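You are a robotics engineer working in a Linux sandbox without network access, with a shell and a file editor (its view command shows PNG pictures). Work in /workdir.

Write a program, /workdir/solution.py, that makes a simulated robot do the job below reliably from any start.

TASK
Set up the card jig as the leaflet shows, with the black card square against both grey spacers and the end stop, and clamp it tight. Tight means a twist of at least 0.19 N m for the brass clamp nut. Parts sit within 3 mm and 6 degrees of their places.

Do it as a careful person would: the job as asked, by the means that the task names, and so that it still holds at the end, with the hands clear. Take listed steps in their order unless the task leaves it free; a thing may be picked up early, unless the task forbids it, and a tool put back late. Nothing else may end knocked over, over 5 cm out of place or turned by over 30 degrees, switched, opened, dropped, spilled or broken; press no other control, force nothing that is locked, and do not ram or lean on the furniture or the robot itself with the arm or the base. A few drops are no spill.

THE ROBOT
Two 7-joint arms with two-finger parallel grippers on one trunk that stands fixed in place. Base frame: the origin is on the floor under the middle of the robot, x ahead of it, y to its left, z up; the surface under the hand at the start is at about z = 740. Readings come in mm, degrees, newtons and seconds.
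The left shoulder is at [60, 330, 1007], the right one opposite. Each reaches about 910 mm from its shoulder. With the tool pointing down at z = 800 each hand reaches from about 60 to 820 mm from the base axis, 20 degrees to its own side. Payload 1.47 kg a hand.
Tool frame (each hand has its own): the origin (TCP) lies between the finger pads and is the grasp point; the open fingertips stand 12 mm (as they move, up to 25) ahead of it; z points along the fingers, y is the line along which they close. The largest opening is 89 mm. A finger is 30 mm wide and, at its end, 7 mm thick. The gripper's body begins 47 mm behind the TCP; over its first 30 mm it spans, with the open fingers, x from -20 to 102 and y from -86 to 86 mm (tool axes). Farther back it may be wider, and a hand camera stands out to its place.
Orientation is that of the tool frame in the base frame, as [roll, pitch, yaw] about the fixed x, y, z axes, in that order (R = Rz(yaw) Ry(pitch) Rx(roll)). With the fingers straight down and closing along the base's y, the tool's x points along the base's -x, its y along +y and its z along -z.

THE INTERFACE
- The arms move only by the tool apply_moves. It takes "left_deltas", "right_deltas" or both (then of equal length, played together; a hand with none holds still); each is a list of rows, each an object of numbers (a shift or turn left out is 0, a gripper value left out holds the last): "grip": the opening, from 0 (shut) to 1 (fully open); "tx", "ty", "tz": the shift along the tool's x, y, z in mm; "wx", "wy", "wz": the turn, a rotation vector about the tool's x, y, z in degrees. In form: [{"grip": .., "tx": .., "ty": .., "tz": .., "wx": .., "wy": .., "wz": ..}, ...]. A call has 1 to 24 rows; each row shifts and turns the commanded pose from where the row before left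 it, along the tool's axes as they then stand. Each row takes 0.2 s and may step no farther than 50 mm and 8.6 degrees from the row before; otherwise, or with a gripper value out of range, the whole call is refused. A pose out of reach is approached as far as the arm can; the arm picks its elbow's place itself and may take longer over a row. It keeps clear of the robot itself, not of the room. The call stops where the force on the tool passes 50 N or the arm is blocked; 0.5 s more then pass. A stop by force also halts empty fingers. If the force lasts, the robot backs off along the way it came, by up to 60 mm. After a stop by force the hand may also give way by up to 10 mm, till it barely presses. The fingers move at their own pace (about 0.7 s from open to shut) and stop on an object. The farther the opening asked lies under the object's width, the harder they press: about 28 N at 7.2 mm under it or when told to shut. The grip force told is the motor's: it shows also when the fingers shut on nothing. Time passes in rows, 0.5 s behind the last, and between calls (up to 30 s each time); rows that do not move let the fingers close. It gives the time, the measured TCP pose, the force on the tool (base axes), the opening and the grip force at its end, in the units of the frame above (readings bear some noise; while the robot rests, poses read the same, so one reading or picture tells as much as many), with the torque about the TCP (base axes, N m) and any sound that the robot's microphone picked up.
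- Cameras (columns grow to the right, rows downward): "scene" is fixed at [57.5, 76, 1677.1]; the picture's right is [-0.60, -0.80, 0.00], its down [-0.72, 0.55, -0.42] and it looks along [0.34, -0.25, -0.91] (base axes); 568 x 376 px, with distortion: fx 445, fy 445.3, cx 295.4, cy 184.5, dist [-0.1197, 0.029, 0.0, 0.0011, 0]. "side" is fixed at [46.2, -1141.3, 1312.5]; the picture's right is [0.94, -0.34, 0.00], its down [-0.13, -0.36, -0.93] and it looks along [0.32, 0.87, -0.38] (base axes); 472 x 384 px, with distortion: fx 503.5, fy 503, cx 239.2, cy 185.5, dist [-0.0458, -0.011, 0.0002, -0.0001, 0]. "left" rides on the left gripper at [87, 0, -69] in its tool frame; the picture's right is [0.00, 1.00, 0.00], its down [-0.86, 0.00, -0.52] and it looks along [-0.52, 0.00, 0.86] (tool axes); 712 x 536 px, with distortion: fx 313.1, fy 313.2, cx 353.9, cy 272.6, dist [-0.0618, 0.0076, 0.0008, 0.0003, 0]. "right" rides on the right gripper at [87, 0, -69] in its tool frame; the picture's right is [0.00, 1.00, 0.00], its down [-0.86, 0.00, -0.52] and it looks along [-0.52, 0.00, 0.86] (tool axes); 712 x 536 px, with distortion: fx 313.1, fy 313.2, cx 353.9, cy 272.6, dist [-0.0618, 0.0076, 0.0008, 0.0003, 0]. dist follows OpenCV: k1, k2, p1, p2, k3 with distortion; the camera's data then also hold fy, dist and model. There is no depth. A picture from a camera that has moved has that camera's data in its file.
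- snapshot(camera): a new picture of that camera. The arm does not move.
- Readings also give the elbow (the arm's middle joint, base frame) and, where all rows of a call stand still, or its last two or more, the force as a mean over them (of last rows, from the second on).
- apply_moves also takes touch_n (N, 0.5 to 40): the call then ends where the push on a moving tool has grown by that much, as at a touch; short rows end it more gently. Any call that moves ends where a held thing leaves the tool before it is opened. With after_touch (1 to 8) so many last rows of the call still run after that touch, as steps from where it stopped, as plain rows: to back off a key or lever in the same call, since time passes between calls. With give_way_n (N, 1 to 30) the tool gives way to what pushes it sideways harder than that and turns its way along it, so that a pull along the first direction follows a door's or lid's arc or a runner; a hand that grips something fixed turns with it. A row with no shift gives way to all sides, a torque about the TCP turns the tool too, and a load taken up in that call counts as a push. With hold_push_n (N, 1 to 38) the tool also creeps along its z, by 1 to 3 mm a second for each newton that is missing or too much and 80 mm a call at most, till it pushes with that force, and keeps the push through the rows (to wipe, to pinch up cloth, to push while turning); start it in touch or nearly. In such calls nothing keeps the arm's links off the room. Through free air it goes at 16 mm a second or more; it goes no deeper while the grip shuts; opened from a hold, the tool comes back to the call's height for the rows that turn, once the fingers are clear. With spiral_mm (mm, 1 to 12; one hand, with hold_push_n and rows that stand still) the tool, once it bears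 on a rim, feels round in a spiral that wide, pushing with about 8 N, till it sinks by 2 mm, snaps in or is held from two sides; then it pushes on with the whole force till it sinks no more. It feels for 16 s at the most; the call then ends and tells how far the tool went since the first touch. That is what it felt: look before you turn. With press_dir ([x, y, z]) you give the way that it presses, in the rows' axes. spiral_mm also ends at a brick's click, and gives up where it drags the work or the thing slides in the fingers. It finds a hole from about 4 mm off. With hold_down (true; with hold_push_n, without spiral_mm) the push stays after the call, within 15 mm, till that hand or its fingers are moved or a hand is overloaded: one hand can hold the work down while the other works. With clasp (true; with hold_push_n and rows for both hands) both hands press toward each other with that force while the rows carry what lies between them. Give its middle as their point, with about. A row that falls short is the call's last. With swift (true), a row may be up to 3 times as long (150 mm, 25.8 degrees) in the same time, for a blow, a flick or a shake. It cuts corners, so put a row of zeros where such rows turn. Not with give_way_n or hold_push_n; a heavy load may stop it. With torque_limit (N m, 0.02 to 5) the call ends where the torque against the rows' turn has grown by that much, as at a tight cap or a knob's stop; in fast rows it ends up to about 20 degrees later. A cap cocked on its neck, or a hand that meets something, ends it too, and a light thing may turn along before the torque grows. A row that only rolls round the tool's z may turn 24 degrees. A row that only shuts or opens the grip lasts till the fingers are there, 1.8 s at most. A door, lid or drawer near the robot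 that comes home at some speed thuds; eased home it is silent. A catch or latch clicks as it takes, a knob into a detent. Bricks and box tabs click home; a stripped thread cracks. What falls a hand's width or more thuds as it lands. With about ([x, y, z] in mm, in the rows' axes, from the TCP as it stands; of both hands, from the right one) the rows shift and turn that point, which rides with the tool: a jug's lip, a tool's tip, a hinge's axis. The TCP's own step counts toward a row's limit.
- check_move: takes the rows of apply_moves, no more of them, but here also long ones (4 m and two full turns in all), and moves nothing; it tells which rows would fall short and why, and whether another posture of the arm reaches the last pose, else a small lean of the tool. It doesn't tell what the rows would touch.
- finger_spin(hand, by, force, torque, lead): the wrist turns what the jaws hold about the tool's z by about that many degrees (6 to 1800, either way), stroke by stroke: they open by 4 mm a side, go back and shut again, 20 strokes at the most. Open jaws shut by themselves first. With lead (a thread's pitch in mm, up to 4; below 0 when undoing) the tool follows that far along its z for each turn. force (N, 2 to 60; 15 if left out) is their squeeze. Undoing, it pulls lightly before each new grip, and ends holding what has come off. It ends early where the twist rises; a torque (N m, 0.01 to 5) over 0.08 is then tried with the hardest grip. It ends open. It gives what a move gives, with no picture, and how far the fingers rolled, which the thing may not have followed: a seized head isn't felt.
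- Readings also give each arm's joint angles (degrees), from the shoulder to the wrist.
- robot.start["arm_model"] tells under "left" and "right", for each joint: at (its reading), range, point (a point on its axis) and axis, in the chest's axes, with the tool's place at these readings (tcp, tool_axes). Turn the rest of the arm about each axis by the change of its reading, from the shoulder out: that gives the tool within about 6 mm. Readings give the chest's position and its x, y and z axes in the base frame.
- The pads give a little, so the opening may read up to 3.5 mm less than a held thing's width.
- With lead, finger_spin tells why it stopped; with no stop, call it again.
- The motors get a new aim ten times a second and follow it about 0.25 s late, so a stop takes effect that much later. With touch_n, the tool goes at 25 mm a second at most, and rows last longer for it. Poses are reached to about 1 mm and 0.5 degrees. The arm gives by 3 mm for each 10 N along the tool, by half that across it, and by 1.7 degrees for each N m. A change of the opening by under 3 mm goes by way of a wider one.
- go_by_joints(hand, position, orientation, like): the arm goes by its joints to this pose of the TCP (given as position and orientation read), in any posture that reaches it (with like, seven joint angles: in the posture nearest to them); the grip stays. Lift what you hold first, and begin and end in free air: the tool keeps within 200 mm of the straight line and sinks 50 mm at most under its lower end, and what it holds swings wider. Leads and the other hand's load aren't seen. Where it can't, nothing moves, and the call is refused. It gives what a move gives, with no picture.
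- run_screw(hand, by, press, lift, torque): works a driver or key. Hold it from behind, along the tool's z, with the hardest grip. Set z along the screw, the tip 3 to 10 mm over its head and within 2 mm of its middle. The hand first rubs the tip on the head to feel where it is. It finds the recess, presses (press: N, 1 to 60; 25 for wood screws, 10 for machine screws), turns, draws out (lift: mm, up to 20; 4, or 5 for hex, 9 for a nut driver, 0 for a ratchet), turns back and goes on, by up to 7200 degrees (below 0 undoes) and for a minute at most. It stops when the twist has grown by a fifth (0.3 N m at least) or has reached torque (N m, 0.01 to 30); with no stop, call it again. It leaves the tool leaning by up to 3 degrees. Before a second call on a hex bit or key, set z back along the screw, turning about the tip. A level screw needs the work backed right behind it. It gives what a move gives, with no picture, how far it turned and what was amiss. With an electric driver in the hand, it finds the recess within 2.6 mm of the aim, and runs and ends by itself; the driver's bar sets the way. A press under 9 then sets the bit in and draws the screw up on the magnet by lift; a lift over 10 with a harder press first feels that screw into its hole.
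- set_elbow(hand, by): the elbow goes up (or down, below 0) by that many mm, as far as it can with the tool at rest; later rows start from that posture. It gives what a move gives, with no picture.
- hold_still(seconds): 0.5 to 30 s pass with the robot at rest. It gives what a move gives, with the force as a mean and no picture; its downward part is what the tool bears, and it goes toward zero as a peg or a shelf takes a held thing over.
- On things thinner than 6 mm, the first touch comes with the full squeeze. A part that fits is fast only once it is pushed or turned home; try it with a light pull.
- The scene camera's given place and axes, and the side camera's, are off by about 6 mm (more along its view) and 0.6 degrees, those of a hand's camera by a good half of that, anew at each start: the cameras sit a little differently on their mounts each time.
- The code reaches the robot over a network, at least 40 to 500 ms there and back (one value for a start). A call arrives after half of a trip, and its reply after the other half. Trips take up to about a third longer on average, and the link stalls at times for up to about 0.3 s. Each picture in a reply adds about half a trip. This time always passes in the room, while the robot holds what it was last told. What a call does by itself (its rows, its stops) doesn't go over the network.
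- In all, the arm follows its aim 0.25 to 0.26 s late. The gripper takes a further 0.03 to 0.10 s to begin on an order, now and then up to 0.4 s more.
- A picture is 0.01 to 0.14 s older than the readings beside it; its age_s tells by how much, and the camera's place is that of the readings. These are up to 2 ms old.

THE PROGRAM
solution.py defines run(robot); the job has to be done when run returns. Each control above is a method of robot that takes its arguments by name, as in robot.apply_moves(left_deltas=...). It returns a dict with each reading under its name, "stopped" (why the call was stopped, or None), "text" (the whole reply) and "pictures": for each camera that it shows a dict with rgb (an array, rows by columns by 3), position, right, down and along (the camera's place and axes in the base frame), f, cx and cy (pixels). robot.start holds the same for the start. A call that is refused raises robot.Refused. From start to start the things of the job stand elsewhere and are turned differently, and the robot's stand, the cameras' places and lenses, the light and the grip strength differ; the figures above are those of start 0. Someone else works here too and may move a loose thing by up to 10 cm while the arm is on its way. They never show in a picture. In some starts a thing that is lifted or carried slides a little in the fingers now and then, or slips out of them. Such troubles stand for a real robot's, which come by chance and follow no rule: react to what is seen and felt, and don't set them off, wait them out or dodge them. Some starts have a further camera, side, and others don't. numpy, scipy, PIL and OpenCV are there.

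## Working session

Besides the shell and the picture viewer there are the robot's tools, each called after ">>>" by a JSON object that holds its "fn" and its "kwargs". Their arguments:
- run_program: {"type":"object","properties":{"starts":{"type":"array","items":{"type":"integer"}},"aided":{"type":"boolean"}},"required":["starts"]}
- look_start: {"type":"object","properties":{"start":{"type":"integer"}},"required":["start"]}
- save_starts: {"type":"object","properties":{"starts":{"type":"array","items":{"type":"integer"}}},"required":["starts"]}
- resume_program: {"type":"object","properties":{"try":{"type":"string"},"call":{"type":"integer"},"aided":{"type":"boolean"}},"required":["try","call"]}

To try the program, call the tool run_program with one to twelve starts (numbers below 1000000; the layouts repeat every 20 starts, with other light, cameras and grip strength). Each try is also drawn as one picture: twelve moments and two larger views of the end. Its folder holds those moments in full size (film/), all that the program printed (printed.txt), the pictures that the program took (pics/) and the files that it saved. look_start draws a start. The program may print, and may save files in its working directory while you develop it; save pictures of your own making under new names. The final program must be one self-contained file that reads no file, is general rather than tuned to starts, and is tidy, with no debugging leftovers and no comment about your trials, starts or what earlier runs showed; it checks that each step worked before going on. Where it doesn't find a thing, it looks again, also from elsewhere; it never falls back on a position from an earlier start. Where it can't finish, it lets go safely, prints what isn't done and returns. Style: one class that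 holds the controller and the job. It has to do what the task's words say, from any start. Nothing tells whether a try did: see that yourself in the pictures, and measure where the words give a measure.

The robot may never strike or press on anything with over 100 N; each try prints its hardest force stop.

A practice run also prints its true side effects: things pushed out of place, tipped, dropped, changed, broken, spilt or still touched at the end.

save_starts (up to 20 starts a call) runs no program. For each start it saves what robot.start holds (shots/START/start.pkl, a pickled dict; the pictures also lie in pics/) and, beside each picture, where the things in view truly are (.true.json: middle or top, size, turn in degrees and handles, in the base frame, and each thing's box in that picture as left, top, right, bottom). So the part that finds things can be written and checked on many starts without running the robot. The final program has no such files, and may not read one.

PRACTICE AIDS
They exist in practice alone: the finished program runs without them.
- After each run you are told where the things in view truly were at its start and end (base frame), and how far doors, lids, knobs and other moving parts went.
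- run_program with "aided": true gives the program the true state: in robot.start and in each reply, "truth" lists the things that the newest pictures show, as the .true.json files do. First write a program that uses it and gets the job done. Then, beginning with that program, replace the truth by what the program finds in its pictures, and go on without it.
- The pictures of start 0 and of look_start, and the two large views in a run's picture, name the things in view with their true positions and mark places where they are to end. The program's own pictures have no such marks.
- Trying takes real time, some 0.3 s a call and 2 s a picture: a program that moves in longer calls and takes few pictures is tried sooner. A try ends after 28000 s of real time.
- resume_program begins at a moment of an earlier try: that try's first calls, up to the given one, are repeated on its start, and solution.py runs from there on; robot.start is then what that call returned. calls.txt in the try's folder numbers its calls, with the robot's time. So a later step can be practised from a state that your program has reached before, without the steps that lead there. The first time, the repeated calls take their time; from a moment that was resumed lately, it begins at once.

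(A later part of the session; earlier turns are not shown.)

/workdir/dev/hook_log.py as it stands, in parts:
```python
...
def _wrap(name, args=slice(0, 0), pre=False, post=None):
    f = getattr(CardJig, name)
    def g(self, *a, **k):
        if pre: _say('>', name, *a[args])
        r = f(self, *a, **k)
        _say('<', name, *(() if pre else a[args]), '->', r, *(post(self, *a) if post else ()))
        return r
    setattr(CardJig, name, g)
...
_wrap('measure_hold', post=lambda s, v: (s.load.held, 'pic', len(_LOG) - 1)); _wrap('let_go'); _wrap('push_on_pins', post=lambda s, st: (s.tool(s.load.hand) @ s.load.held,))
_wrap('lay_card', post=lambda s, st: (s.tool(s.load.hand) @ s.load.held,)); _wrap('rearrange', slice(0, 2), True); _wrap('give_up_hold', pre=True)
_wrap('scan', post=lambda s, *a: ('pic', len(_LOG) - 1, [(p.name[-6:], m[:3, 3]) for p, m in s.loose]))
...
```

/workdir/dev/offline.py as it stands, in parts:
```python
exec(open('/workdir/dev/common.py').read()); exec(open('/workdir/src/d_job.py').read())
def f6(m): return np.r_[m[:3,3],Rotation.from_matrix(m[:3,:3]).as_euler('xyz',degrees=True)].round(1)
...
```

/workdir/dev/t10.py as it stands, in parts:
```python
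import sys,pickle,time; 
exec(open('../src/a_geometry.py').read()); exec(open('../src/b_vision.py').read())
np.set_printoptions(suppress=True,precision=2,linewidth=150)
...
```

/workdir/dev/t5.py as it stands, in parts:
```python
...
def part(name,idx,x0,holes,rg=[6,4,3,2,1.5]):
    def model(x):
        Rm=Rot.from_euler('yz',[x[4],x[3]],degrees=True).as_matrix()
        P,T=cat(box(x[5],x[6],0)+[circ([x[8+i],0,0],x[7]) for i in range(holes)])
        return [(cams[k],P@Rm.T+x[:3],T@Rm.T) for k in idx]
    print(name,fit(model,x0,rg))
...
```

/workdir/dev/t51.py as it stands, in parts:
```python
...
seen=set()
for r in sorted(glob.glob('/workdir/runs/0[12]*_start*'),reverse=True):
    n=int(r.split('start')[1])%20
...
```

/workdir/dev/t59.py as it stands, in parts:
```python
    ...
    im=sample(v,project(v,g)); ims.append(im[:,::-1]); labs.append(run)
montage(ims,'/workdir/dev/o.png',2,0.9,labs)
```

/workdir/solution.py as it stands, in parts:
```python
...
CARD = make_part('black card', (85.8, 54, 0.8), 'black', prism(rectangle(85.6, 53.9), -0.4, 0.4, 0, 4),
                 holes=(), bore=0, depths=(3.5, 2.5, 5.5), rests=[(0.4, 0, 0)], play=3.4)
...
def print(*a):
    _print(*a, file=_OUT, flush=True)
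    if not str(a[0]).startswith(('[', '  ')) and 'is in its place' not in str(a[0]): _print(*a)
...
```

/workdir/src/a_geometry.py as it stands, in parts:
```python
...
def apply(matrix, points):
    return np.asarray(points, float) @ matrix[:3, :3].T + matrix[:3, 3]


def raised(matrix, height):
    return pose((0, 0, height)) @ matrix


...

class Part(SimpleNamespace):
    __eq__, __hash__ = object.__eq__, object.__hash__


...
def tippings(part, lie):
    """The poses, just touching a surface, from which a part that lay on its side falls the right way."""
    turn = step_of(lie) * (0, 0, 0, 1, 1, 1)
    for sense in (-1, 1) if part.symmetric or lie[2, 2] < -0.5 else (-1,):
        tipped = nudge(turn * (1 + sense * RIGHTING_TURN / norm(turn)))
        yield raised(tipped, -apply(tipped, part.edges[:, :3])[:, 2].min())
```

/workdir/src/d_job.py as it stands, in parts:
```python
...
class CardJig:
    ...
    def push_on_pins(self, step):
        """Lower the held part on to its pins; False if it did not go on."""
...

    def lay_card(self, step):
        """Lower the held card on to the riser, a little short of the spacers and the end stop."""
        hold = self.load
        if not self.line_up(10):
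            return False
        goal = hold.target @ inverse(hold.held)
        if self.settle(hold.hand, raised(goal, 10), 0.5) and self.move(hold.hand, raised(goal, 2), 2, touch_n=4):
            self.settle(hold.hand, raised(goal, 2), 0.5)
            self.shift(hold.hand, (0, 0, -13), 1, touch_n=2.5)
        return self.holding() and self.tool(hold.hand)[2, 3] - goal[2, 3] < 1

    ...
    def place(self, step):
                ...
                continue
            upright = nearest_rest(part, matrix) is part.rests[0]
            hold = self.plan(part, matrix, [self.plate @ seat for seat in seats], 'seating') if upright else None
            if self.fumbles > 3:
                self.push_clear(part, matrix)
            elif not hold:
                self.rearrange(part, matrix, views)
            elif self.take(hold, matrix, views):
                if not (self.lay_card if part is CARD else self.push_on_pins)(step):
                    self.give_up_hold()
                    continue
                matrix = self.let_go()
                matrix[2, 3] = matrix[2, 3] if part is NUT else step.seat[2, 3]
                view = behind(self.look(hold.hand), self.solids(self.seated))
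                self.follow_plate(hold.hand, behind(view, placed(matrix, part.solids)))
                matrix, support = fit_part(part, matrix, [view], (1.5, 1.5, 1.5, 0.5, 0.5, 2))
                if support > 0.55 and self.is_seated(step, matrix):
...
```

```bash
cd /workdir; python - <<'E'
p='src/a_geometry.py'; s=open(p).read()
s=s.replace('''class Part(SimpleNamespace):
    __eq__''','''class Part(SimpleNamespace):
    """A record that stands for one kind of part, and so equals only itself."""
    __eq__''')
s=s.replace('''        yield raised(tipped, -apply(tipped, part.edges[:, :3])[:, 2].min())
''','''        yield raised(tipped, -apply(tipped, part.edges[:, :3])[:, 2].min())

''') if not s.endswith('\n\n') else s
open(p,'w').write(s)
E
sh dev/build.sh; python - <<'E'
import ast,re,collections
s=open('/workdir/solution.py').read(); L=s.split('\n')
print(len(L),'lines; long:',[i+1 for i,l in enumerate(L) if len(l)>120],'trailing:',[i+1 for i,l in enumerate(L) if l!=l.rstrip()])
t=ast.parse(s); words=collections.Counter(re.findall(r'[A-Za-z_]\w*',s))
defs=[n.name for n in ast.walk(t) if isinstance(n,(ast.FunctionDef,ast.ClassDef))]+[n.id for n in ast.walk(t) if isinstance(n,ast.Name) and isinstance(n.ctx,ast.Store)]+[a.asname or a.name for n in ast.walk(t) if isinstance(n,(ast.Import,ast.ImportFrom)) for a in n.names]
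print('once only:',sorted({d for d in defs if words[d]<2}))
for f in ast.walk(t):
    if isinstance(f,ast.FunctionDef):
        st={n.id for n in ast.walk(f) if isinstance(n,ast.Name) and isinstance(n.ctx,ast.Store)}|{a.arg for a in f.args.args}
        ld={n.id for n in ast.walk(f) if isinstance(n,ast.Name) and isinstance(n.ctx,ast.Load)}
        u=st-ld-{'_','self'}
        if u: print(f.name,u)
for i,l in enumerate(L):
    if l.startswith('# ----'): print(i+1,repr(L[i-2][:30]),repr(L[i-1]),l[-20:])
E
grep -n -i "truth\|debug\|start[0-9 ]\b\|open(\|trial\|earlier run\|pickle" solution.py | grep -v "start = \|(start\|start,\|start)" | head -20
```

```text
1656 lines; long: [] trailing: []
once only: ['__init__']
lay_card {'step'}
21 '' '' -------------- poses
94 '' '' ------------- shapes
234 '' '' ------------ the jig
290 '' '' ---------- the robot
402 '' '' ----------- pictures
631 '    return placed(frame, [bloc' '' ----- finding things
867 '    return found' '' ------------ the job
526:        def misses(trial):
527:            moved = pivot @ nudge(trial) @ rest
582:    def arrange(trial):
584:            view.camera = camera @ nudge(trial[:6])
585:        return jig @ pose(trial[6:9], trial[9])
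597:        def misses(trial):
598:            moved = arrange(trial)
599:            return np.concatenate([((project(view, apply(moved, points)) - pixels) * normals).sum(1) + trial[10]
600:                                   for view, points, pixels, normals in matches] + [trial / spread])
930:        """The turn about the vertical from start to goal that the wrist can make."""
```

```bash
cd /workdir; python - <<'E'
import re
p='src/d_job.py'; s=open(p).read()
s=s.replace("def lay_card(self, step):","def lay_card(self):")
s=s.replace("if not (self.lay_card if part is CARD else self.push_on_pins)(step):","if not (self.lay_card() if part is CARD else self.push_on_pins(step)):")
if not s.startswith('\n\n'): s='\n'+s
open(p,'w').write(s)
p='src/c_detect.py'; s=open(p).read()
if not s.startswith('\n\n'): s='\n'+s
open(p,'w').write(s)
p='src/b_vision.py'; s=open(p).read()
s=re.sub(r'\btrial\b','varied',s)
open(p,'w').write(s)
p='dev/hook_log.py'; s=open(p).read()
s=s.replace("_wrap('lay_card', post=lambda s, st:","_wrap('lay_card', post=lambda s:")
open(p,'w').write(s)
E
sh dev/build.sh; awk 'length>120{print FILENAME": "FNR}' solution.py; grep -n -B3 "^# -----" solution.py | cut -c1-60 | head -50; tail -25 solution.py; rm -rf /tmp/src_029; cp -r src /tmp/src_029; md5sum solution.py
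```

```text
18-from scipy.spatial.transform import Rotation
19-
20-
21:# -------------------------------------------------------
--
91-            for share in np.arange(1, count + 1) / count]
92-
93-
94:# -------------------------------------------------------
--
231-                solids=[block((-12, -12, -1.8), (12, 12,
232-
233-
234:# ------------------------------------------------------
--
287-    return gaps
288-
289-
290:# ------------------------------------------------------
--
399-        yield raised(tipped, -apply(tipped, part.edges[:
400-
401-
402:# ------------------------------------------------------
--
629-    return placed(frame, [block((-4, -215, -10), (200, 2
630-
631-
632:# ------------------------------------------------------
--
866-    return found
867-
868-
869:# ------------------------------------------------------

    def run(self):
        try:
            self.find_plate()
            self.ready('right')
            for step in STEPS:
                matrix = self.place(step)
                self.seated.append((step.part, matrix if step.part in (CARD, NUT) else self.plate @ step.seat))
                print(f'The {step.part.name} is in its place.')
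                if step.part in (CARD, NUT):
                    self.square_card()
            self.tighten()
            self.check_card()
            print('The card is square and clamped tight.')
        except (Unfinished, self.robot.Refused) as problem:
            if self.load:
                self.give_up_hold()
            left = [step.part.name for step in STEPS[len(self.seated):]] + ['clamping']
            print(f'Not finished: {problem}. Still to do: {", ".join(left)}.')
        if self.active:
            self.park(self.active)


def run(robot):
    CardJig(robot).run()
ea7ca226001096da2c1508d99fcc4409  solution.py
```

>>> {"fn": "run_program", "kwargs": {"starts": [200,201,202,203,204,205,206,207,208,209]}}

```text
start 200: the program ran to its end; ended at 766 s after 259 calls; force stops 0; side effects: none; picture: runs/029_start200/film.png
truly, at the start (base frame, mm): riser block middle [359.0, -3.0, 754.0], turned -88.0 degrees; end stop middle [437.0, -280.0, 758.0], turned 176.0 degrees; grey spacer middle [549.0, 136.0, 748.0], turned 4.0 degrees; grey spacer middle [559.0, 82.0, 748.0], turned 3.0 degrees; metal card middle [463.0, -5.0, 760.0], turned -90.0 degrees; toe clamp middle [553.0, -277.0, 745.0], turned -69.0 degrees; brass clamp nut middle [322.0, -262.0, 755.0], turned 23.0 degrees; cup stem middle [455.0, 145.0, 770.0], turned -90.0 degrees; hose fitting middle [455.0, 85.0, 765.0], turned -90.0 degrees; flange disc middle [365.0, 100.0, 752.0], turned -80.0 degrees; guide bush middle [347.0, 185.0, 758.0], turned -90.0 degrees; jig plate middle [422.0, -151.0, 771.0], turned -90.0 degrees; card jig board middle [415.0, -155.0, 751.0], turned -90.0 degrees; suction cup middle [347.0, 245.0, 759.0], turned -90.0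 degrees; card jig leaflet middle [696.0, -155.0, 864.0], turned -90.0 degrees; flange stand middle [437.0, 288.0, 787.0], turned -90.0 degrees
truly, at the end (base frame, mm): riser block middle [420.0, -143.0, 766.0], turned -90.0 degrees; end stop middle [472.0, -143.0, 770.0], turned -90.0 degrees; grey spacer middle [392.0, -100.0, 768.0], turned 117.0 degrees; grey spacer middle [448.0, -101.0, 768.0], turned 75.0 degrees; metal card middle [420.0, -142.0, 772.0], turned -90.0 degrees; toe clamp middle [420.0, -197.0, 770.0], turned -90.0 degrees; brass clamp nut middle [419.0, -193.0, 788.0], turned 46.0 degrees; steel flange nut middle [347.0, 305.0, 755.0], turned -90.0 degrees; steel flange nut middle [347.0, 365.0, 755.0], turned -90.0 degrees; suction cup middle [347.0, 245.0, 759.0], turned -90.0 degrees; flange stand middle [437.0, 288.0, 787.0], turned -90.0 degrees; suction arm middle [412.0, 453.0, 761.0], turned 0.0 degrees; suction head board middle [415.0, 275.0, 755.0], turned -90.0 degrees; guide bush middle [347.0, 185.0, 758.0], turned -90.0 degrees; cup stem middle [455.0, 145.0, 770.0], turned -90.0 degrees; flange disc middle [365.0, 100.0, 752.0], turned -80.0 degrees
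The riser block slipped out of the fingers.
The riser block is in its place.
The grey spacer is in its place.
The grey spacer is in its place.
The end stop is in its place.
The black card is in its place.
The toe clamp is in its place.
The brass nut is in its place.
The card is square and clamped tight.

start 201: the program ran to its end; ended at 765 s after 262 calls; force stops 0; side effects: none; picture: runs/029_start201/film.png
truly, at the start (base frame, mm): riser block middle [459.0, 47.0, 754.0], turned -88.0 degrees; end stop middle [501.0, -269.0, 758.0], turned -89.0 degrees; grey spacer middle [670.0, 232.0, 748.0], turned 58.0 degrees; grey spacer middle [666.0, 128.0, 748.0], turned -30.0 degrees; metal card middle [563.0, 45.0, 760.0], turned -90.0 degrees; toe clamp middle [570.0, -251.0, 759.0], turned -90.0 degrees; brass clamp nut middle [427.0, -106.0, 755.0], turned -163.0 degrees; cup stem middle [555.0, 195.0, 770.0], turned -90.0 degrees; hose fitting middle [555.0, 135.0, 765.0], turned -90.0 degrees; guide bush middle [447.0, 235.0, 758.0], turned -90.0 degrees; flange disc middle [465.0, 150.0, 752.0], turned -80.0 degrees; suction cup middle [447.0, 295.0, 759.0], turned -90.0 degrees; jig plate middle [522.0, -101.0, 771.0], turned -90.0 degrees; card jig board middle [515.0, -105.0, 751.0], turned -90.0 degrees; suction head board middle [515.0, 325.0, 755.0], turned -90.0 degrees; flange stand middle [537.0, 338.0, 787.0], turned -90.0 degrees
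truly, at the end (base frame, mm): riser block middle [520.0, -93.0, 766.0], turned -90.0 degrees; end stop middle [573.0, -94.0, 770.0], turned -91.0 degrees; grey spacer middle [492.0, -51.0, 768.0], turned -37.0 degrees; grey spacer middle [548.0, -51.0, 768.0], turned 48.0 degrees; metal card middle [521.0, -92.0, 772.0], turned -91.0 degrees; toe clamp middle [520.0, -146.0, 770.0], turned -90.0 degrees; brass clamp nut middle [520.0, -143.0, 788.0], turned -138.0 degrees; suction cup middle [447.0, 295.0, 759.0], turned -90.0 degrees; steel flange nut middle [447.0, 355.0, 755.0], turned -90.0 degrees; guide bush middle [447.0, 235.0, 758.0], turned -90.0 degrees; steel flange nut middle [447.0, 415.0, 755.0], turned -90.0 degrees; flange stand middle [537.0, 338.0, 787.0], turned -90.0 degrees; suction head board middle [515.0, 325.0, 755.0], turned -90.0 degrees; flange disc middle [465.0, 150.0, 752.0], turned -80.0 degrees; suction arm middle [512.0, 503.0, 761.0], turned 0.0 degrees; cup stem middle [555.0, 195.0, 770.0], turned -90.0 degrees
The riser block is in its place.
The grey spacer is in its place.
The grey spacer is in its place.
The end stop is in its place.
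The black card is in its place.
The toe clamp is in its place.
The brass nut is in its place.
The card is square and clamped tight.

start 202: the program ran to its end; ended at 841 s after 287 calls; force stops 0; side effects: none; picture: runs/029_start202/film.png
truly, at the start (base frame, mm): riser block middle [480.0, 91.0, 752.0], turned 18.0 degrees; end stop middle [376.0, -200.0, 758.0], turned 107.0 degrees; grey spacer middle [499.0, 278.0, 748.0], turned 1.0 degrees; grey spacer middle [510.0, 188.0, 748.0], turned -137.0 degrees; metal card middle [414.0, 94.0, 762.0], turned -91.0 degrees; toe clamp middle [489.0, -186.0, 745.0], turned -83.0 degrees; brass clamp nut middle [281.0, -212.0, 755.0], turned -155.0 degrees; cup stem middle [405.0, 245.0, 770.0], turned -90.0 degrees; hose fitting middle [405.0, 185.0, 765.0], turned -90.0 degrees; jig plate middle [372.0, -51.0, 771.0], turned -90.0 degrees; flange disc middle [315.0, 200.0, 752.0], turned -80.0 degrees; guide bush middle [297.0, 285.0, 758.0], turned -90.0 degrees; card jig board middle [365.0, -55.0, 751.0], turned -90.0 degrees; suction cup middle [297.0, 345.0, 759.0], turned -90.0 degrees; card jig leaflet middle [630.0, -59.0, 864.0], turned -91.0 degrees; flange stand middle [387.0, 388.0, 787.0], turned -90.0 degrees
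truly, at the end (base frame, mm): riser block middle [369.0, -44.0, 766.0], turned -90.0 degrees; end stop middle [422.0, -44.0, 770.0], turned 90.0 degrees; grey spacer middle [342.0, 0.0, 768.0], turned -86.0 degrees; grey spacer middle [398.0, -1.0, 768.0], turned -74.0 degrees; metal card middle [370.0, -42.0, 772.0], turned -90.0 degrees; toe clamp middle [369.0, -97.0, 770.0], turned -91.0 degrees; brass clamp nut middle [369.0, -93.0, 788.0], turned -136.0 degrees; suction cup middle [297.0, 345.0, 759.0], turned -90.0 degrees; guide bush middle [297.0, 285.0, 758.0], turned -90.0 degrees; cup stem middle [405.0, 245.0, 770.0], turned -90.0 degrees; flange stand middle [387.0, 388.0, 787.0], turned -90.0 degrees; steel flange nut middle [297.0, 405.0, 755.0], turned -90.0 degrees; suction head board middle [365.0, 375.0, 755.0], turned -90.0 degrees; steel flange nut middle [297.0, 465.0, 755.0], turned -90.0 degrees; flange disc middle [315.0, 200.0, 752.0], turned -80.0 degrees; hose fitting middle [405.0, 185.0, 765.0], turned -90.0 degrees
truly, parts that move: amber laser shield slides from 0 (shut) to 165 (open) mm: 165 at the start, 165 to 165 on the way, 165 at the end
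The riser block slipped out of the fingers.
The riser block is in its place.
The grey spacer slipped out of the fingers.
The grey spacer is in its place.
The grey spacer is in its place.
The end stop is in its place.
The black card is in its place.
The toe clamp is in its place.
The brass nut is in its place.
The card is square and clamped tight.

start 203: the program ran to its end; ended at 800 s after 268 calls; force stops 0; side effects: none; picture: runs/029_start203/film.png
truly, at the start (base frame, mm): riser block middle [309.0, 97.0, 754.0], turned -88.0 degrees; end stop middle [309.0, -193.0, 758.0], turned 165.0 degrees; grey spacer middle [503.0, 243.0, 748.0], turned -10.0 degrees; grey spacer middle [500.0, 195.0, 748.0], turned -1.0 degrees; metal card middle [413.0, 95.0, 760.0], turned -90.0 degrees; toe clamp middle [399.0, -181.0, 759.0], turned 148.0 degrees; brass clamp nut middle [485.0, -202.0, 747.0], turned 127.0 degrees; cup stem middle [405.0, 245.0, 770.0], turned -90.0 degrees; hose fitting middle [405.0, 185.0, 765.0], turned -90.0 degrees; jig plate middle [372.0, -51.0, 771.0], turned -90.0 degrees; card jig board middle [365.0, -55.0, 751.0], turned -90.0 degrees; flange disc middle [315.0, 200.0, 752.0], turned -80.0 degrees; guide bush middle [297.0, 285.0, 758.0], turned -90.0 degrees; card jig leaflet middle [635.0, -55.0, 864.0], turned -90.0 degrees; suction cup middle [297.0, 345.0, 759.0], turned -90.0 degrees; flange stand middle [387.0, 388.0, 787.0], turned -90.0 degrees
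truly, at the end (base frame, mm): riser block middle [370.0, -43.0, 766.0], turned -90.0 degrees; end stop middle [422.0, -44.0, 770.0], turned 90.0 degrees; grey spacer middle [342.0, -1.0, 768.0], turned -97.0 degrees; grey spacer middle [398.0, -1.0, 768.0], turned 112.0 degrees; metal card middle [370.0, -42.0, 772.0], turned -90.0 degrees; toe clamp middle [370.0, -97.0, 770.0], turned -90.0 degrees; brass clamp nut middle [370.0, -93.0, 788.0], turned 147.0 degrees; suction cup middle [297.0, 345.0, 759.0], turned -90.0 degrees; guide bush middle [297.0, 285.0, 758.0], turned -90.0 degrees; cup stem middle [405.0, 245.0, 770.0], turned -90.0 degrees; flange stand middle [387.0, 388.0, 787.0], turned -90.0 degrees; steel flange nut middle [297.0, 405.0, 755.0], turned -90.0 degrees; suction head board middle [365.0, 375.0, 755.0], turned -90.0 degrees; flange disc middle [315.0, 200.0, 752.0], turned -80.0 degrees; steel flange nut middle [297.0, 465.0, 755.0], turned -90.0 degrees; hose fitting middle [405.0, 185.0, 765.0], turned -90.0 degrees
truly, parts that move: amber laser shield slides from 0 (shut) to 165 (open) mm: 165 at the start, 165 to 165 on the way, 165 at the end
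The riser block is in its place.
The grey spacer is in its place.
The grey spacer is in its place.
The end stop is in its place.
The black card is in its place.
The toe clamp is in its place.
The brass nut is in its place.
The card is square and clamped tight.

start 204: the program ran to its end; ended at 820 s after 282 calls; force stops 0; side effects: none; picture: runs/029_start204/film.png
truly, at the start (base frame, mm): riser block middle [339.0, -8.0, 754.0], turned -170.0 degrees; end stop middle [336.0, -269.0, 758.0], turned 150.0 degrees; grey spacer middle [512.0, 137.0, 748.0], turned 18.0 degrees; grey spacer middle [515.0, 62.0, 748.0], turned 13.0 degrees; metal card middle [413.0, -5.0, 760.0], turned -90.0 degrees; toe clamp middle [508.0, -257.0, 745.0], turned -104.0 degrees; brass clamp nut middle [283.0, -284.0, 755.0], turned -14.0 degrees; cup stem middle [405.0, 145.0, 770.0], turned -90.0 degrees; hose fitting middle [405.0, 85.0, 765.0], turned -90.0 degrees; flange disc middle [315.0, 100.0, 752.0], turned -80.0 degrees; guide bush middle [297.0, 185.0, 758.0], turned -90.0 degrees; flange stand middle [387.0, 288.0, 787.0], turned -90.0 degrees; suction cup middle [297.0, 245.0, 759.0], turned -90.0 degrees; suction head board middle [365.0, 275.0, 755.0], turned -90.0 degrees; metal card middle [619.0, 141.0, 742.0], turned -90.0 degrees; metal card middle [619.0, 141.0, 741.0], turned -91.0 degrees
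truly, at the end (base frame, mm): riser block middle [371.0, -144.0, 766.0], turned 90.0 degrees; end stop middle [423.0, -144.0, 770.0], turned 89.0 degrees; grey spacer middle [342.0, -101.0, 768.0], turned -73.0 degrees; grey spacer middle [398.0, -101.0, 768.0], turned 91.0 degrees; metal card middle [371.0, -142.0, 772.0], turned -91.0 degrees; toe clamp middle [371.0, -197.0, 770.0], turned -90.0 degrees; brass clamp nut middle [370.0, -193.0, 788.0], turned 6.0 degrees; flange stand middle [387.0, 288.0, 787.0], turned -90.0 degrees; steel flange nut middle [297.0, 305.0, 755.0], turned -90.0 degrees; steel flange nut middle [297.0, 365.0, 755.0], turned -90.0 degrees; suction cup middle [297.0, 245.0, 759.0], turned -90.0 degrees; suction head board middle [365.0, 275.0, 755.0], turned -90.0 degrees; suction arm middle [362.0, 453.0, 761.0], turned 0.0 degrees; guide bush middle [297.0, 185.0, 758.0], turned -90.0 degrees; cup stem middle [405.0, 145.0, 770.0], turned -90.0 degrees; flange disc middle [315.0, 100.0, 752.0], turned -80.0 degrees
truly, parts that move: amber laser shield slides from 0 (shut) to 165 (open) mm: 165 at the start, 165 to 165 on the way, 165 at the end
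The riser block is in its place.
The grey spacer is in its place.
The grey spacer is in its place.
The end stop is in its place.
The black card is in its place.
The toe clamp is in its place.
The brass nut is in its place.
The card is square and clamped tight.

start 205: the program ran to its end; ended at 745 s after 261 calls; force stops 0; side effects: none; picture: runs/029_start205/film.png
truly, at the start (base frame, mm): riser block middle [377.0, 141.0, 754.0], turned 49.0 degrees; end stop middle [421.0, -159.0, 758.0], turned 139.0 degrees; grey spacer middle [570.0, 294.0, 748.0], turned 20.0 degrees; grey spacer middle [568.0, 230.0, 748.0], turned 10.0 degrees; metal card middle [463.0, 145.0, 760.0], turned -90.0 degrees; toe clamp middle [553.0, -118.0, 745.0], turned 125.0 degrees; brass clamp nut middle [316.0, -79.0, 755.0], turned 112.0 degrees; flange stand middle [437.0, 438.0, 787.0], turned -90.0 degrees; cup stem middle [455.0, 295.0, 770.0], turned -90.0 degrees; suction head board middle [415.0, 425.0, 755.0], turned -90.0 degrees; suction cup middle [347.0, 395.0, 759.0], turned -90.0 degrees; jig plate middle [423.0, -1.0, 771.0], turned -90.0 degrees; guide bush middle [347.0, 335.0, 758.0], turned -90.0 degrees; steel flange nut middle [347.0, 455.0, 755.0], turned -90.0 degrees; hose fitting middle [455.0, 235.0, 765.0], turned -90.0 degrees; card jig board middle [415.0, -5.0, 751.0], turned -90.0 degrees
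truly, at the end (base frame, mm): riser block middle [420.0, 6.0, 766.0], turned 89.0 degrees; end stop middle [472.0, 6.0, 770.0], turned -90.0 degrees; grey spacer middle [392.0, 50.0, 768.0], turned -71.0 degrees; grey spacer middle [448.0, 49.0, 768.0], turned 72.0 degrees; metal card middle [420.0, 8.0, 772.0], turned -90.0 degrees; toe clamp middle [420.0, -47.0, 770.0], turned -90.0 degrees; brass clamp nut middle [419.0, -43.0, 788.0], turned 137.0 degrees; suction cup middle [347.0, 395.0, 759.0], turned -90.0 degrees; guide bush middle [347.0, 335.0, 758.0], turned -90.0 degrees; steel flange nut middle [347.0, 455.0, 755.0], turned -90.0 degrees; cup stem middle [455.0, 295.0, 770.0], turned -90.0 degrees; flange stand middle [437.0, 438.0, 787.0], turned -90.0 degrees; suction head board middle [415.0, 425.0, 755.0], turned -90.0 degrees; flange disc middle [365.0, 250.0, 752.0], turned -80.0 degrees; steel flange nut middle [347.0, 515.0, 755.0], turned -90.0 degrees; hose fitting middle [455.0, 235.0, 765.0], turned -90.0 degrees
The riser block is in its place.
The grey spacer is in its place.
The grey spacer is in its place.
The end stop is in its place.
The black card is in its place.
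The toe clamp is in its place.
The brass nut is in its place.
The card is square and clamped tight.

start 206: the program ran to its end; ended at 826 s after 248 calls; force stops 0; side effects: none; picture: runs/029_start206/film.png
truly, at the start (base frame, mm): riser block middle [637.0, 49.0, 750.0], turned 179.0 degrees; end stop middle [524.0, -119.0, 758.0], turned 145.0 degrees; grey spacer middle [656.0, 336.0, 748.0], turned -143.0 degrees; grey spacer middle [666.0, 257.0, 748.0], turned 176.0 degrees; metal card middle [563.0, 145.0, 760.0], turned -90.0 degrees; toe clamp middle [636.0, -63.0, 745.0], turned -89.0 degrees; brass clamp nut middle [592.0, -153.0, 755.0], turned -33.0 degrees; flange disc middle [465.0, 250.0, 752.0], turned -80.0 degrees; guide bush middle [447.0, 335.0, 758.0], turned -90.0 degrees; hose fitting middle [555.0, 235.0, 765.0], turned -90.0 degrees; cup stem middle [555.0, 295.0, 770.0], turned -90.0 degrees; suction cup middle [447.0, 395.0, 759.0], turned -90.0 degrees; jig plate middle [523.0, -1.0, 771.0], turned -90.0 degrees; card jig board middle [515.0, -5.0, 751.0], turned -90.0 degrees; steel flange nut middle [447.0, 455.0, 755.0], turned -90.0 degrees; suction head board middle [515.0, 425.0, 755.0], turned -90.0 degrees
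truly, at the end (base frame, mm): riser block middle [520.0, 7.0, 766.0], turned 90.0 degrees; end stop middle [573.0, 7.0, 770.0], turned -90.0 degrees; grey spacer middle [492.0, 49.0, 768.0], turned 170.0 degrees; grey spacer middle [548.0, 49.0, 768.0], turned -113.0 degrees; metal card middle [521.0, 8.0, 772.0], turned -90.0 degrees; toe clamp middle [520.0, -47.0, 770.0], turned -90.0 degrees; brass clamp nut middle [520.0, -43.0, 788.0], turned -33.0 degrees; suction cup middle [447.0, 395.0, 759.0], turned -90.0 degrees; guide bush middle [447.0, 335.0, 758.0], turned -90.0 degrees; steel flange nut middle [447.0, 455.0, 755.0], turned -90.0 degrees; flange disc middle [465.0, 250.0, 752.0], turned -80.0 degrees; steel flange nut middle [447.0, 515.0, 755.0], turned -90.0 degrees; suction head board middle [515.0, 425.0, 755.0], turned -90.0 degrees; flange stand middle [537.0, 438.0, 787.0], turned -90.0 degrees; cup stem middle [555.0, 295.0, 770.0], turned -90.0 degrees; hose fitting middle [555.0, 235.0, 765.0], turned -90.0 degrees
truly, parts that move: amber laser shield slides from 0 (shut) to 165 (open) mm: 165 at the start, 165 to 165 on the way, 165 at the end
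The riser block is in its place.
The grey spacer is in its place.
The grey spacer is in its place.
The end stop is in its place.
The black card is in its place.
The toe clamp is in its place.
The brass nut is in its place.
The card is square and clamped tight.

start 207: the program ran to its end; ended at 689 s after 252 calls; force stops 0; side effects: none; picture: runs/029_start207/film.png
truly, at the start (base frame, mm): riser block middle [409.0, -3.0, 754.0], turned -88.0 degrees; end stop middle [484.0, -273.0, 758.0], turned -166.0 degrees; grey spacer middle [615.0, 172.0, 748.0], turned -121.0 degrees; grey spacer middle [611.0, 67.0, 748.0], turned -5.0 degrees; metal card middle [513.0, -5.0, 760.0], turned -90.0 degrees; toe clamp middle [601.0, -253.0, 745.0], turned 108.0 degrees; brass clamp nut middle [366.0, -316.0, 755.0], turned -52.0 degrees; jig plate middle [472.0, -151.0, 771.0], turned -90.0 degrees; card jig board middle [465.0, -155.0, 751.0], turned -90.0 degrees; flange disc middle [415.0, 100.0, 752.0], turned -80.0 degrees; card jig leaflet middle [735.0, -155.0, 864.0], turned -90.0 degrees; guide bush middle [397.0, 185.0, 758.0], turned -90.0 degrees; cup stem middle [505.0, 145.0, 770.0], turned -90.0 degrees; hose fitting middle [505.0, 85.0, 765.0], turned -90.0 degrees; suction cup middle [397.0, 245.0, 759.0], turned -90.0 degrees; steel flange nut middle [397.0, 305.0, 755.0], turned -90.0 degrees
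truly, at the end (base frame, mm): riser block middle [470.0, -143.0, 766.0], turned -90.0 degrees; end stop middle [522.0, -143.0, 770.0], turned -90.0 degrees; grey spacer middle [442.0, -101.0, 768.0], turned 166.0 degrees; grey spacer middle [498.0, -101.0, 768.0], turned 72.0 degrees; metal card middle [470.0, -142.0, 772.0], turned -90.0 degrees; toe clamp middle [469.0, -196.0, 770.0], turned -90.0 degrees; brass clamp nut middle [470.0, -193.0, 788.0], turned -64.0 degrees; steel flange nut middle [397.0, 305.0, 755.0], turned -90.0 degrees; steel flange nut middle [397.0, 365.0, 755.0], turned -90.0 degrees; suction cup middle [397.0, 245.0, 759.0], turned -90.0 degrees; flange stand middle [487.0, 288.0, 787.0], turned -90.0 degrees; guide bush middle [397.0, 185.0, 758.0], turned -90.0 degrees; suction arm middle [462.0, 453.0, 761.0], turned 0.0 degrees; suction head board middle [465.0, 275.0, 755.0], turned -90.0 degrees; cup stem middle [505.0, 145.0, 770.0], turned -90.0 degrees; flange disc middle [415.0, 100.0, 752.0], turned -80.0 degrees
The riser block is in its place.
The grey spacer is in its place.
The grey spacer is in its place.
The end stop is in its place.
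The black card is in its place.
The toe clamp is in its place.
The brass nut is in its place.
The card is square and clamped tight.

start 208: the program ran to its end; ended at 730 s after 272 calls; force stops 0; side effects: none; picture: runs/029_start208/film.png
truly, at the start (base frame, mm): riser block middle [309.0, 47.0, 754.0], turned -88.0 degrees; end stop middle [387.0, -254.0, 758.0], turned -12.0 degrees; grey spacer middle [520.0, 265.0, 748.0], turned 127.0 degrees; grey spacer middle [507.0, 98.0, 748.0], turned -153.0 degrees; metal card middle [413.0, 45.0, 760.0], turned -90.0 degrees; toe clamp middle [469.0, -268.0, 749.0], turned 125.0 degrees; brass clamp nut middle [502.0, -144.0, 747.0], turned -141.0 degrees; cup stem middle [405.0, 195.0, 770.0], turned -90.0 degrees; hose fitting middle [405.0, 135.0, 765.0], turned -90.0 degrees; flange disc middle [315.0, 150.0, 752.0], turned -80.0 degrees; guide bush middle [297.0, 235.0, 758.0], turned -90.0 degrees; suction cup middle [297.0, 295.0, 759.0], turned -90.0 degrees; flange stand middle [387.0, 338.0, 787.0], turned -90.0 degrees; suction head board middle [365.0, 325.0, 755.0], turned -90.0 degrees; metal card middle [619.0, 191.0, 742.0], turned -90.0 degrees; metal card middle [618.0, 190.0, 740.0], turned -90.0 degrees
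truly, at the end (base frame, mm): riser block middle [370.0, -93.0, 766.0], turned -90.0 degrees; end stop middle [423.0, -93.0, 770.0], turned -90.0 degrees; grey spacer middle [342.0, -50.0, 768.0], turned 82.0 degrees; grey spacer middle [398.0, -51.0, 768.0], turned -79.0 degrees; metal card middle [371.0, -92.0, 772.0], turned -90.0 degrees; toe clamp middle [370.0, -147.0, 770.0], turned -90.0 degrees; brass clamp nut middle [370.0, -143.0, 788.0], turned -117.0 degrees; flange stand middle [387.0, 338.0, 787.0], turned -90.0 degrees; suction cup middle [297.0, 295.0, 759.0], turned -90.0 degrees; steel flange nut middle [297.0, 355.0, 755.0], turned -90.0 degrees; guide bush middle [297.0, 235.0, 758.0], turned -90.0 degrees; suction head board middle [365.0, 325.0, 755.0], turned -90.0 degrees; steel flange nut middle [297.0, 415.0, 755.0], turned -90.0 degrees; cup stem middle [405.0, 195.0, 770.0], turned -90.0 degrees; suction arm middle [362.0, 503.0, 761.0], turned 0.0 degrees; flange disc middle [315.0, 150.0, 752.0], turned -80.0 degrees
The riser block is in its place.
The grey spacer is in its place.
The grey spacer is in its place.
The end stop is in its place.
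The black card is in its place.
The toe clamp is in its place.
The brass nut is in its place.
The card is square and clamped tight.

start 209: the program ran to its end; ended at 723 s after 269 calls; force stops 0; side effects: none; picture: runs/029_start209/film.png
truly, at the start (base frame, mm): riser block middle [340.0, 48.0, 754.0], turned 14.0 degrees; end stop middle [268.0, -268.0, 758.0], turned 85.0 degrees; grey spacer middle [513.0, 130.0, 748.0], turned 4.0 degrees; grey spacer middle [500.0, 80.0, 748.0], turned -22.0 degrees; metal card middle [413.0, 45.0, 760.0], turned -90.0 degrees; toe clamp middle [330.0, -245.0, 753.0], turned 51.0 degrees; brass clamp nut middle [268.0, -108.0, 755.0], turned -158.0 degrees; cup stem middle [405.0, 195.0, 770.0], turned -90.0 degrees; hose fitting middle [405.0, 135.0, 765.0], turned -90.0 degrees; flange disc middle [315.0, 150.0, 752.0], turned -80.0 degrees; guide bush middle [297.0, 235.0, 758.0], turned -90.0 degrees; jig plate middle [372.0, -101.0, 771.0], turned -90.0 degrees; suction cup middle [297.0, 295.0, 759.0], turned -90.0 degrees; flange stand middle [387.0, 338.0, 787.0], turned -90.0 degrees; card jig board middle [365.0, -105.0, 751.0], turned -90.0 degrees; suction head board middle [365.0, 325.0, 755.0], turned -90.0 degrees
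truly, at the end (base frame, mm): riser block middle [370.0, -93.0, 766.0], turned -91.0 degrees; end stop middle [423.0, -94.0, 770.0], turned 90.0 degrees; grey spacer middle [342.0, -51.0, 768.0], turned -64.0 degrees; grey spacer middle [398.0, -51.0, 768.0], turned 31.0 degrees; metal card middle [371.0, -92.0, 772.0], turned -90.0 degrees; toe clamp middle [370.0, -147.0, 770.0], turned -90.0 degrees; brass clamp nut middle [370.0, -143.0, 788.0], turned -125.0 degrees; suction cup middle [297.0, 295.0, 759.0], turned -90.0 degrees; flange stand middle [387.0, 338.0, 787.0], turned -90.0 degrees; steel flange nut middle [297.0, 355.0, 755.0], turned -90.0 degrees; guide bush middle [297.0, 235.0, 758.0], turned -90.0 degrees; steel flange nut middle [297.0, 415.0, 755.0], turned -90.0 degrees; suction head board middle [365.0, 325.0, 755.0], turned -90.0 degrees; cup stem middle [405.0, 195.0, 770.0], turned -90.0 degrees; suction arm middle [362.0, 503.0, 761.0], turned 0.0 degrees; flange disc middle [315.0, 150.0, 752.0], turned -80.0 degrees
truly, parts that move: amber laser shield slides from 0 (shut) to 165 (open) mm: 165 at the start, 165 to 165 on the way, 165 at the end
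The riser block is in its place.
The grey spacer is in its place.
The grey spacer is in its place.
The end stop is in its place.
The black card is in its place.
The toe clamp is in its place.
The brass nut is in its place.
The card is square and clamped tight.
```

```bash
cd /workdir; ls runs/029_start200/pics | tail -3; cat > dev/ends.py <<'E'
import sys,glob,cv2,numpy as np
ims=[]
for r in sorted(glob.glob('/workdir/runs/'+sys.argv[1]+'_start*')):
    f=sorted(glob.glob(r+'/pics/*.png'))[-1]; im=cv2.imread(f)[::-1,::-1]
    h,w=im.shape[:2]; im=cv2.resize(np.ascontiguousarray(im[170:470,200:520]),None,fx=1.2,fy=1.2,interpolation=cv2.INTER_CUBIC)
    cv2.putText(im,r[-3:],(5,20),0,0.7,(0,0,255),2); ims.append(im)
while len(ims)%4: ims.append(ims[0]*0)
cv2.imwrite('/workdir/dev/o.png',np.vstack([np.hstack(ims[i:i+4]) for i in range(0,len(ims),4)]))
E
python dev/ends.py 029
```

```text
293_right.png
296_right.json
296_right.png
```

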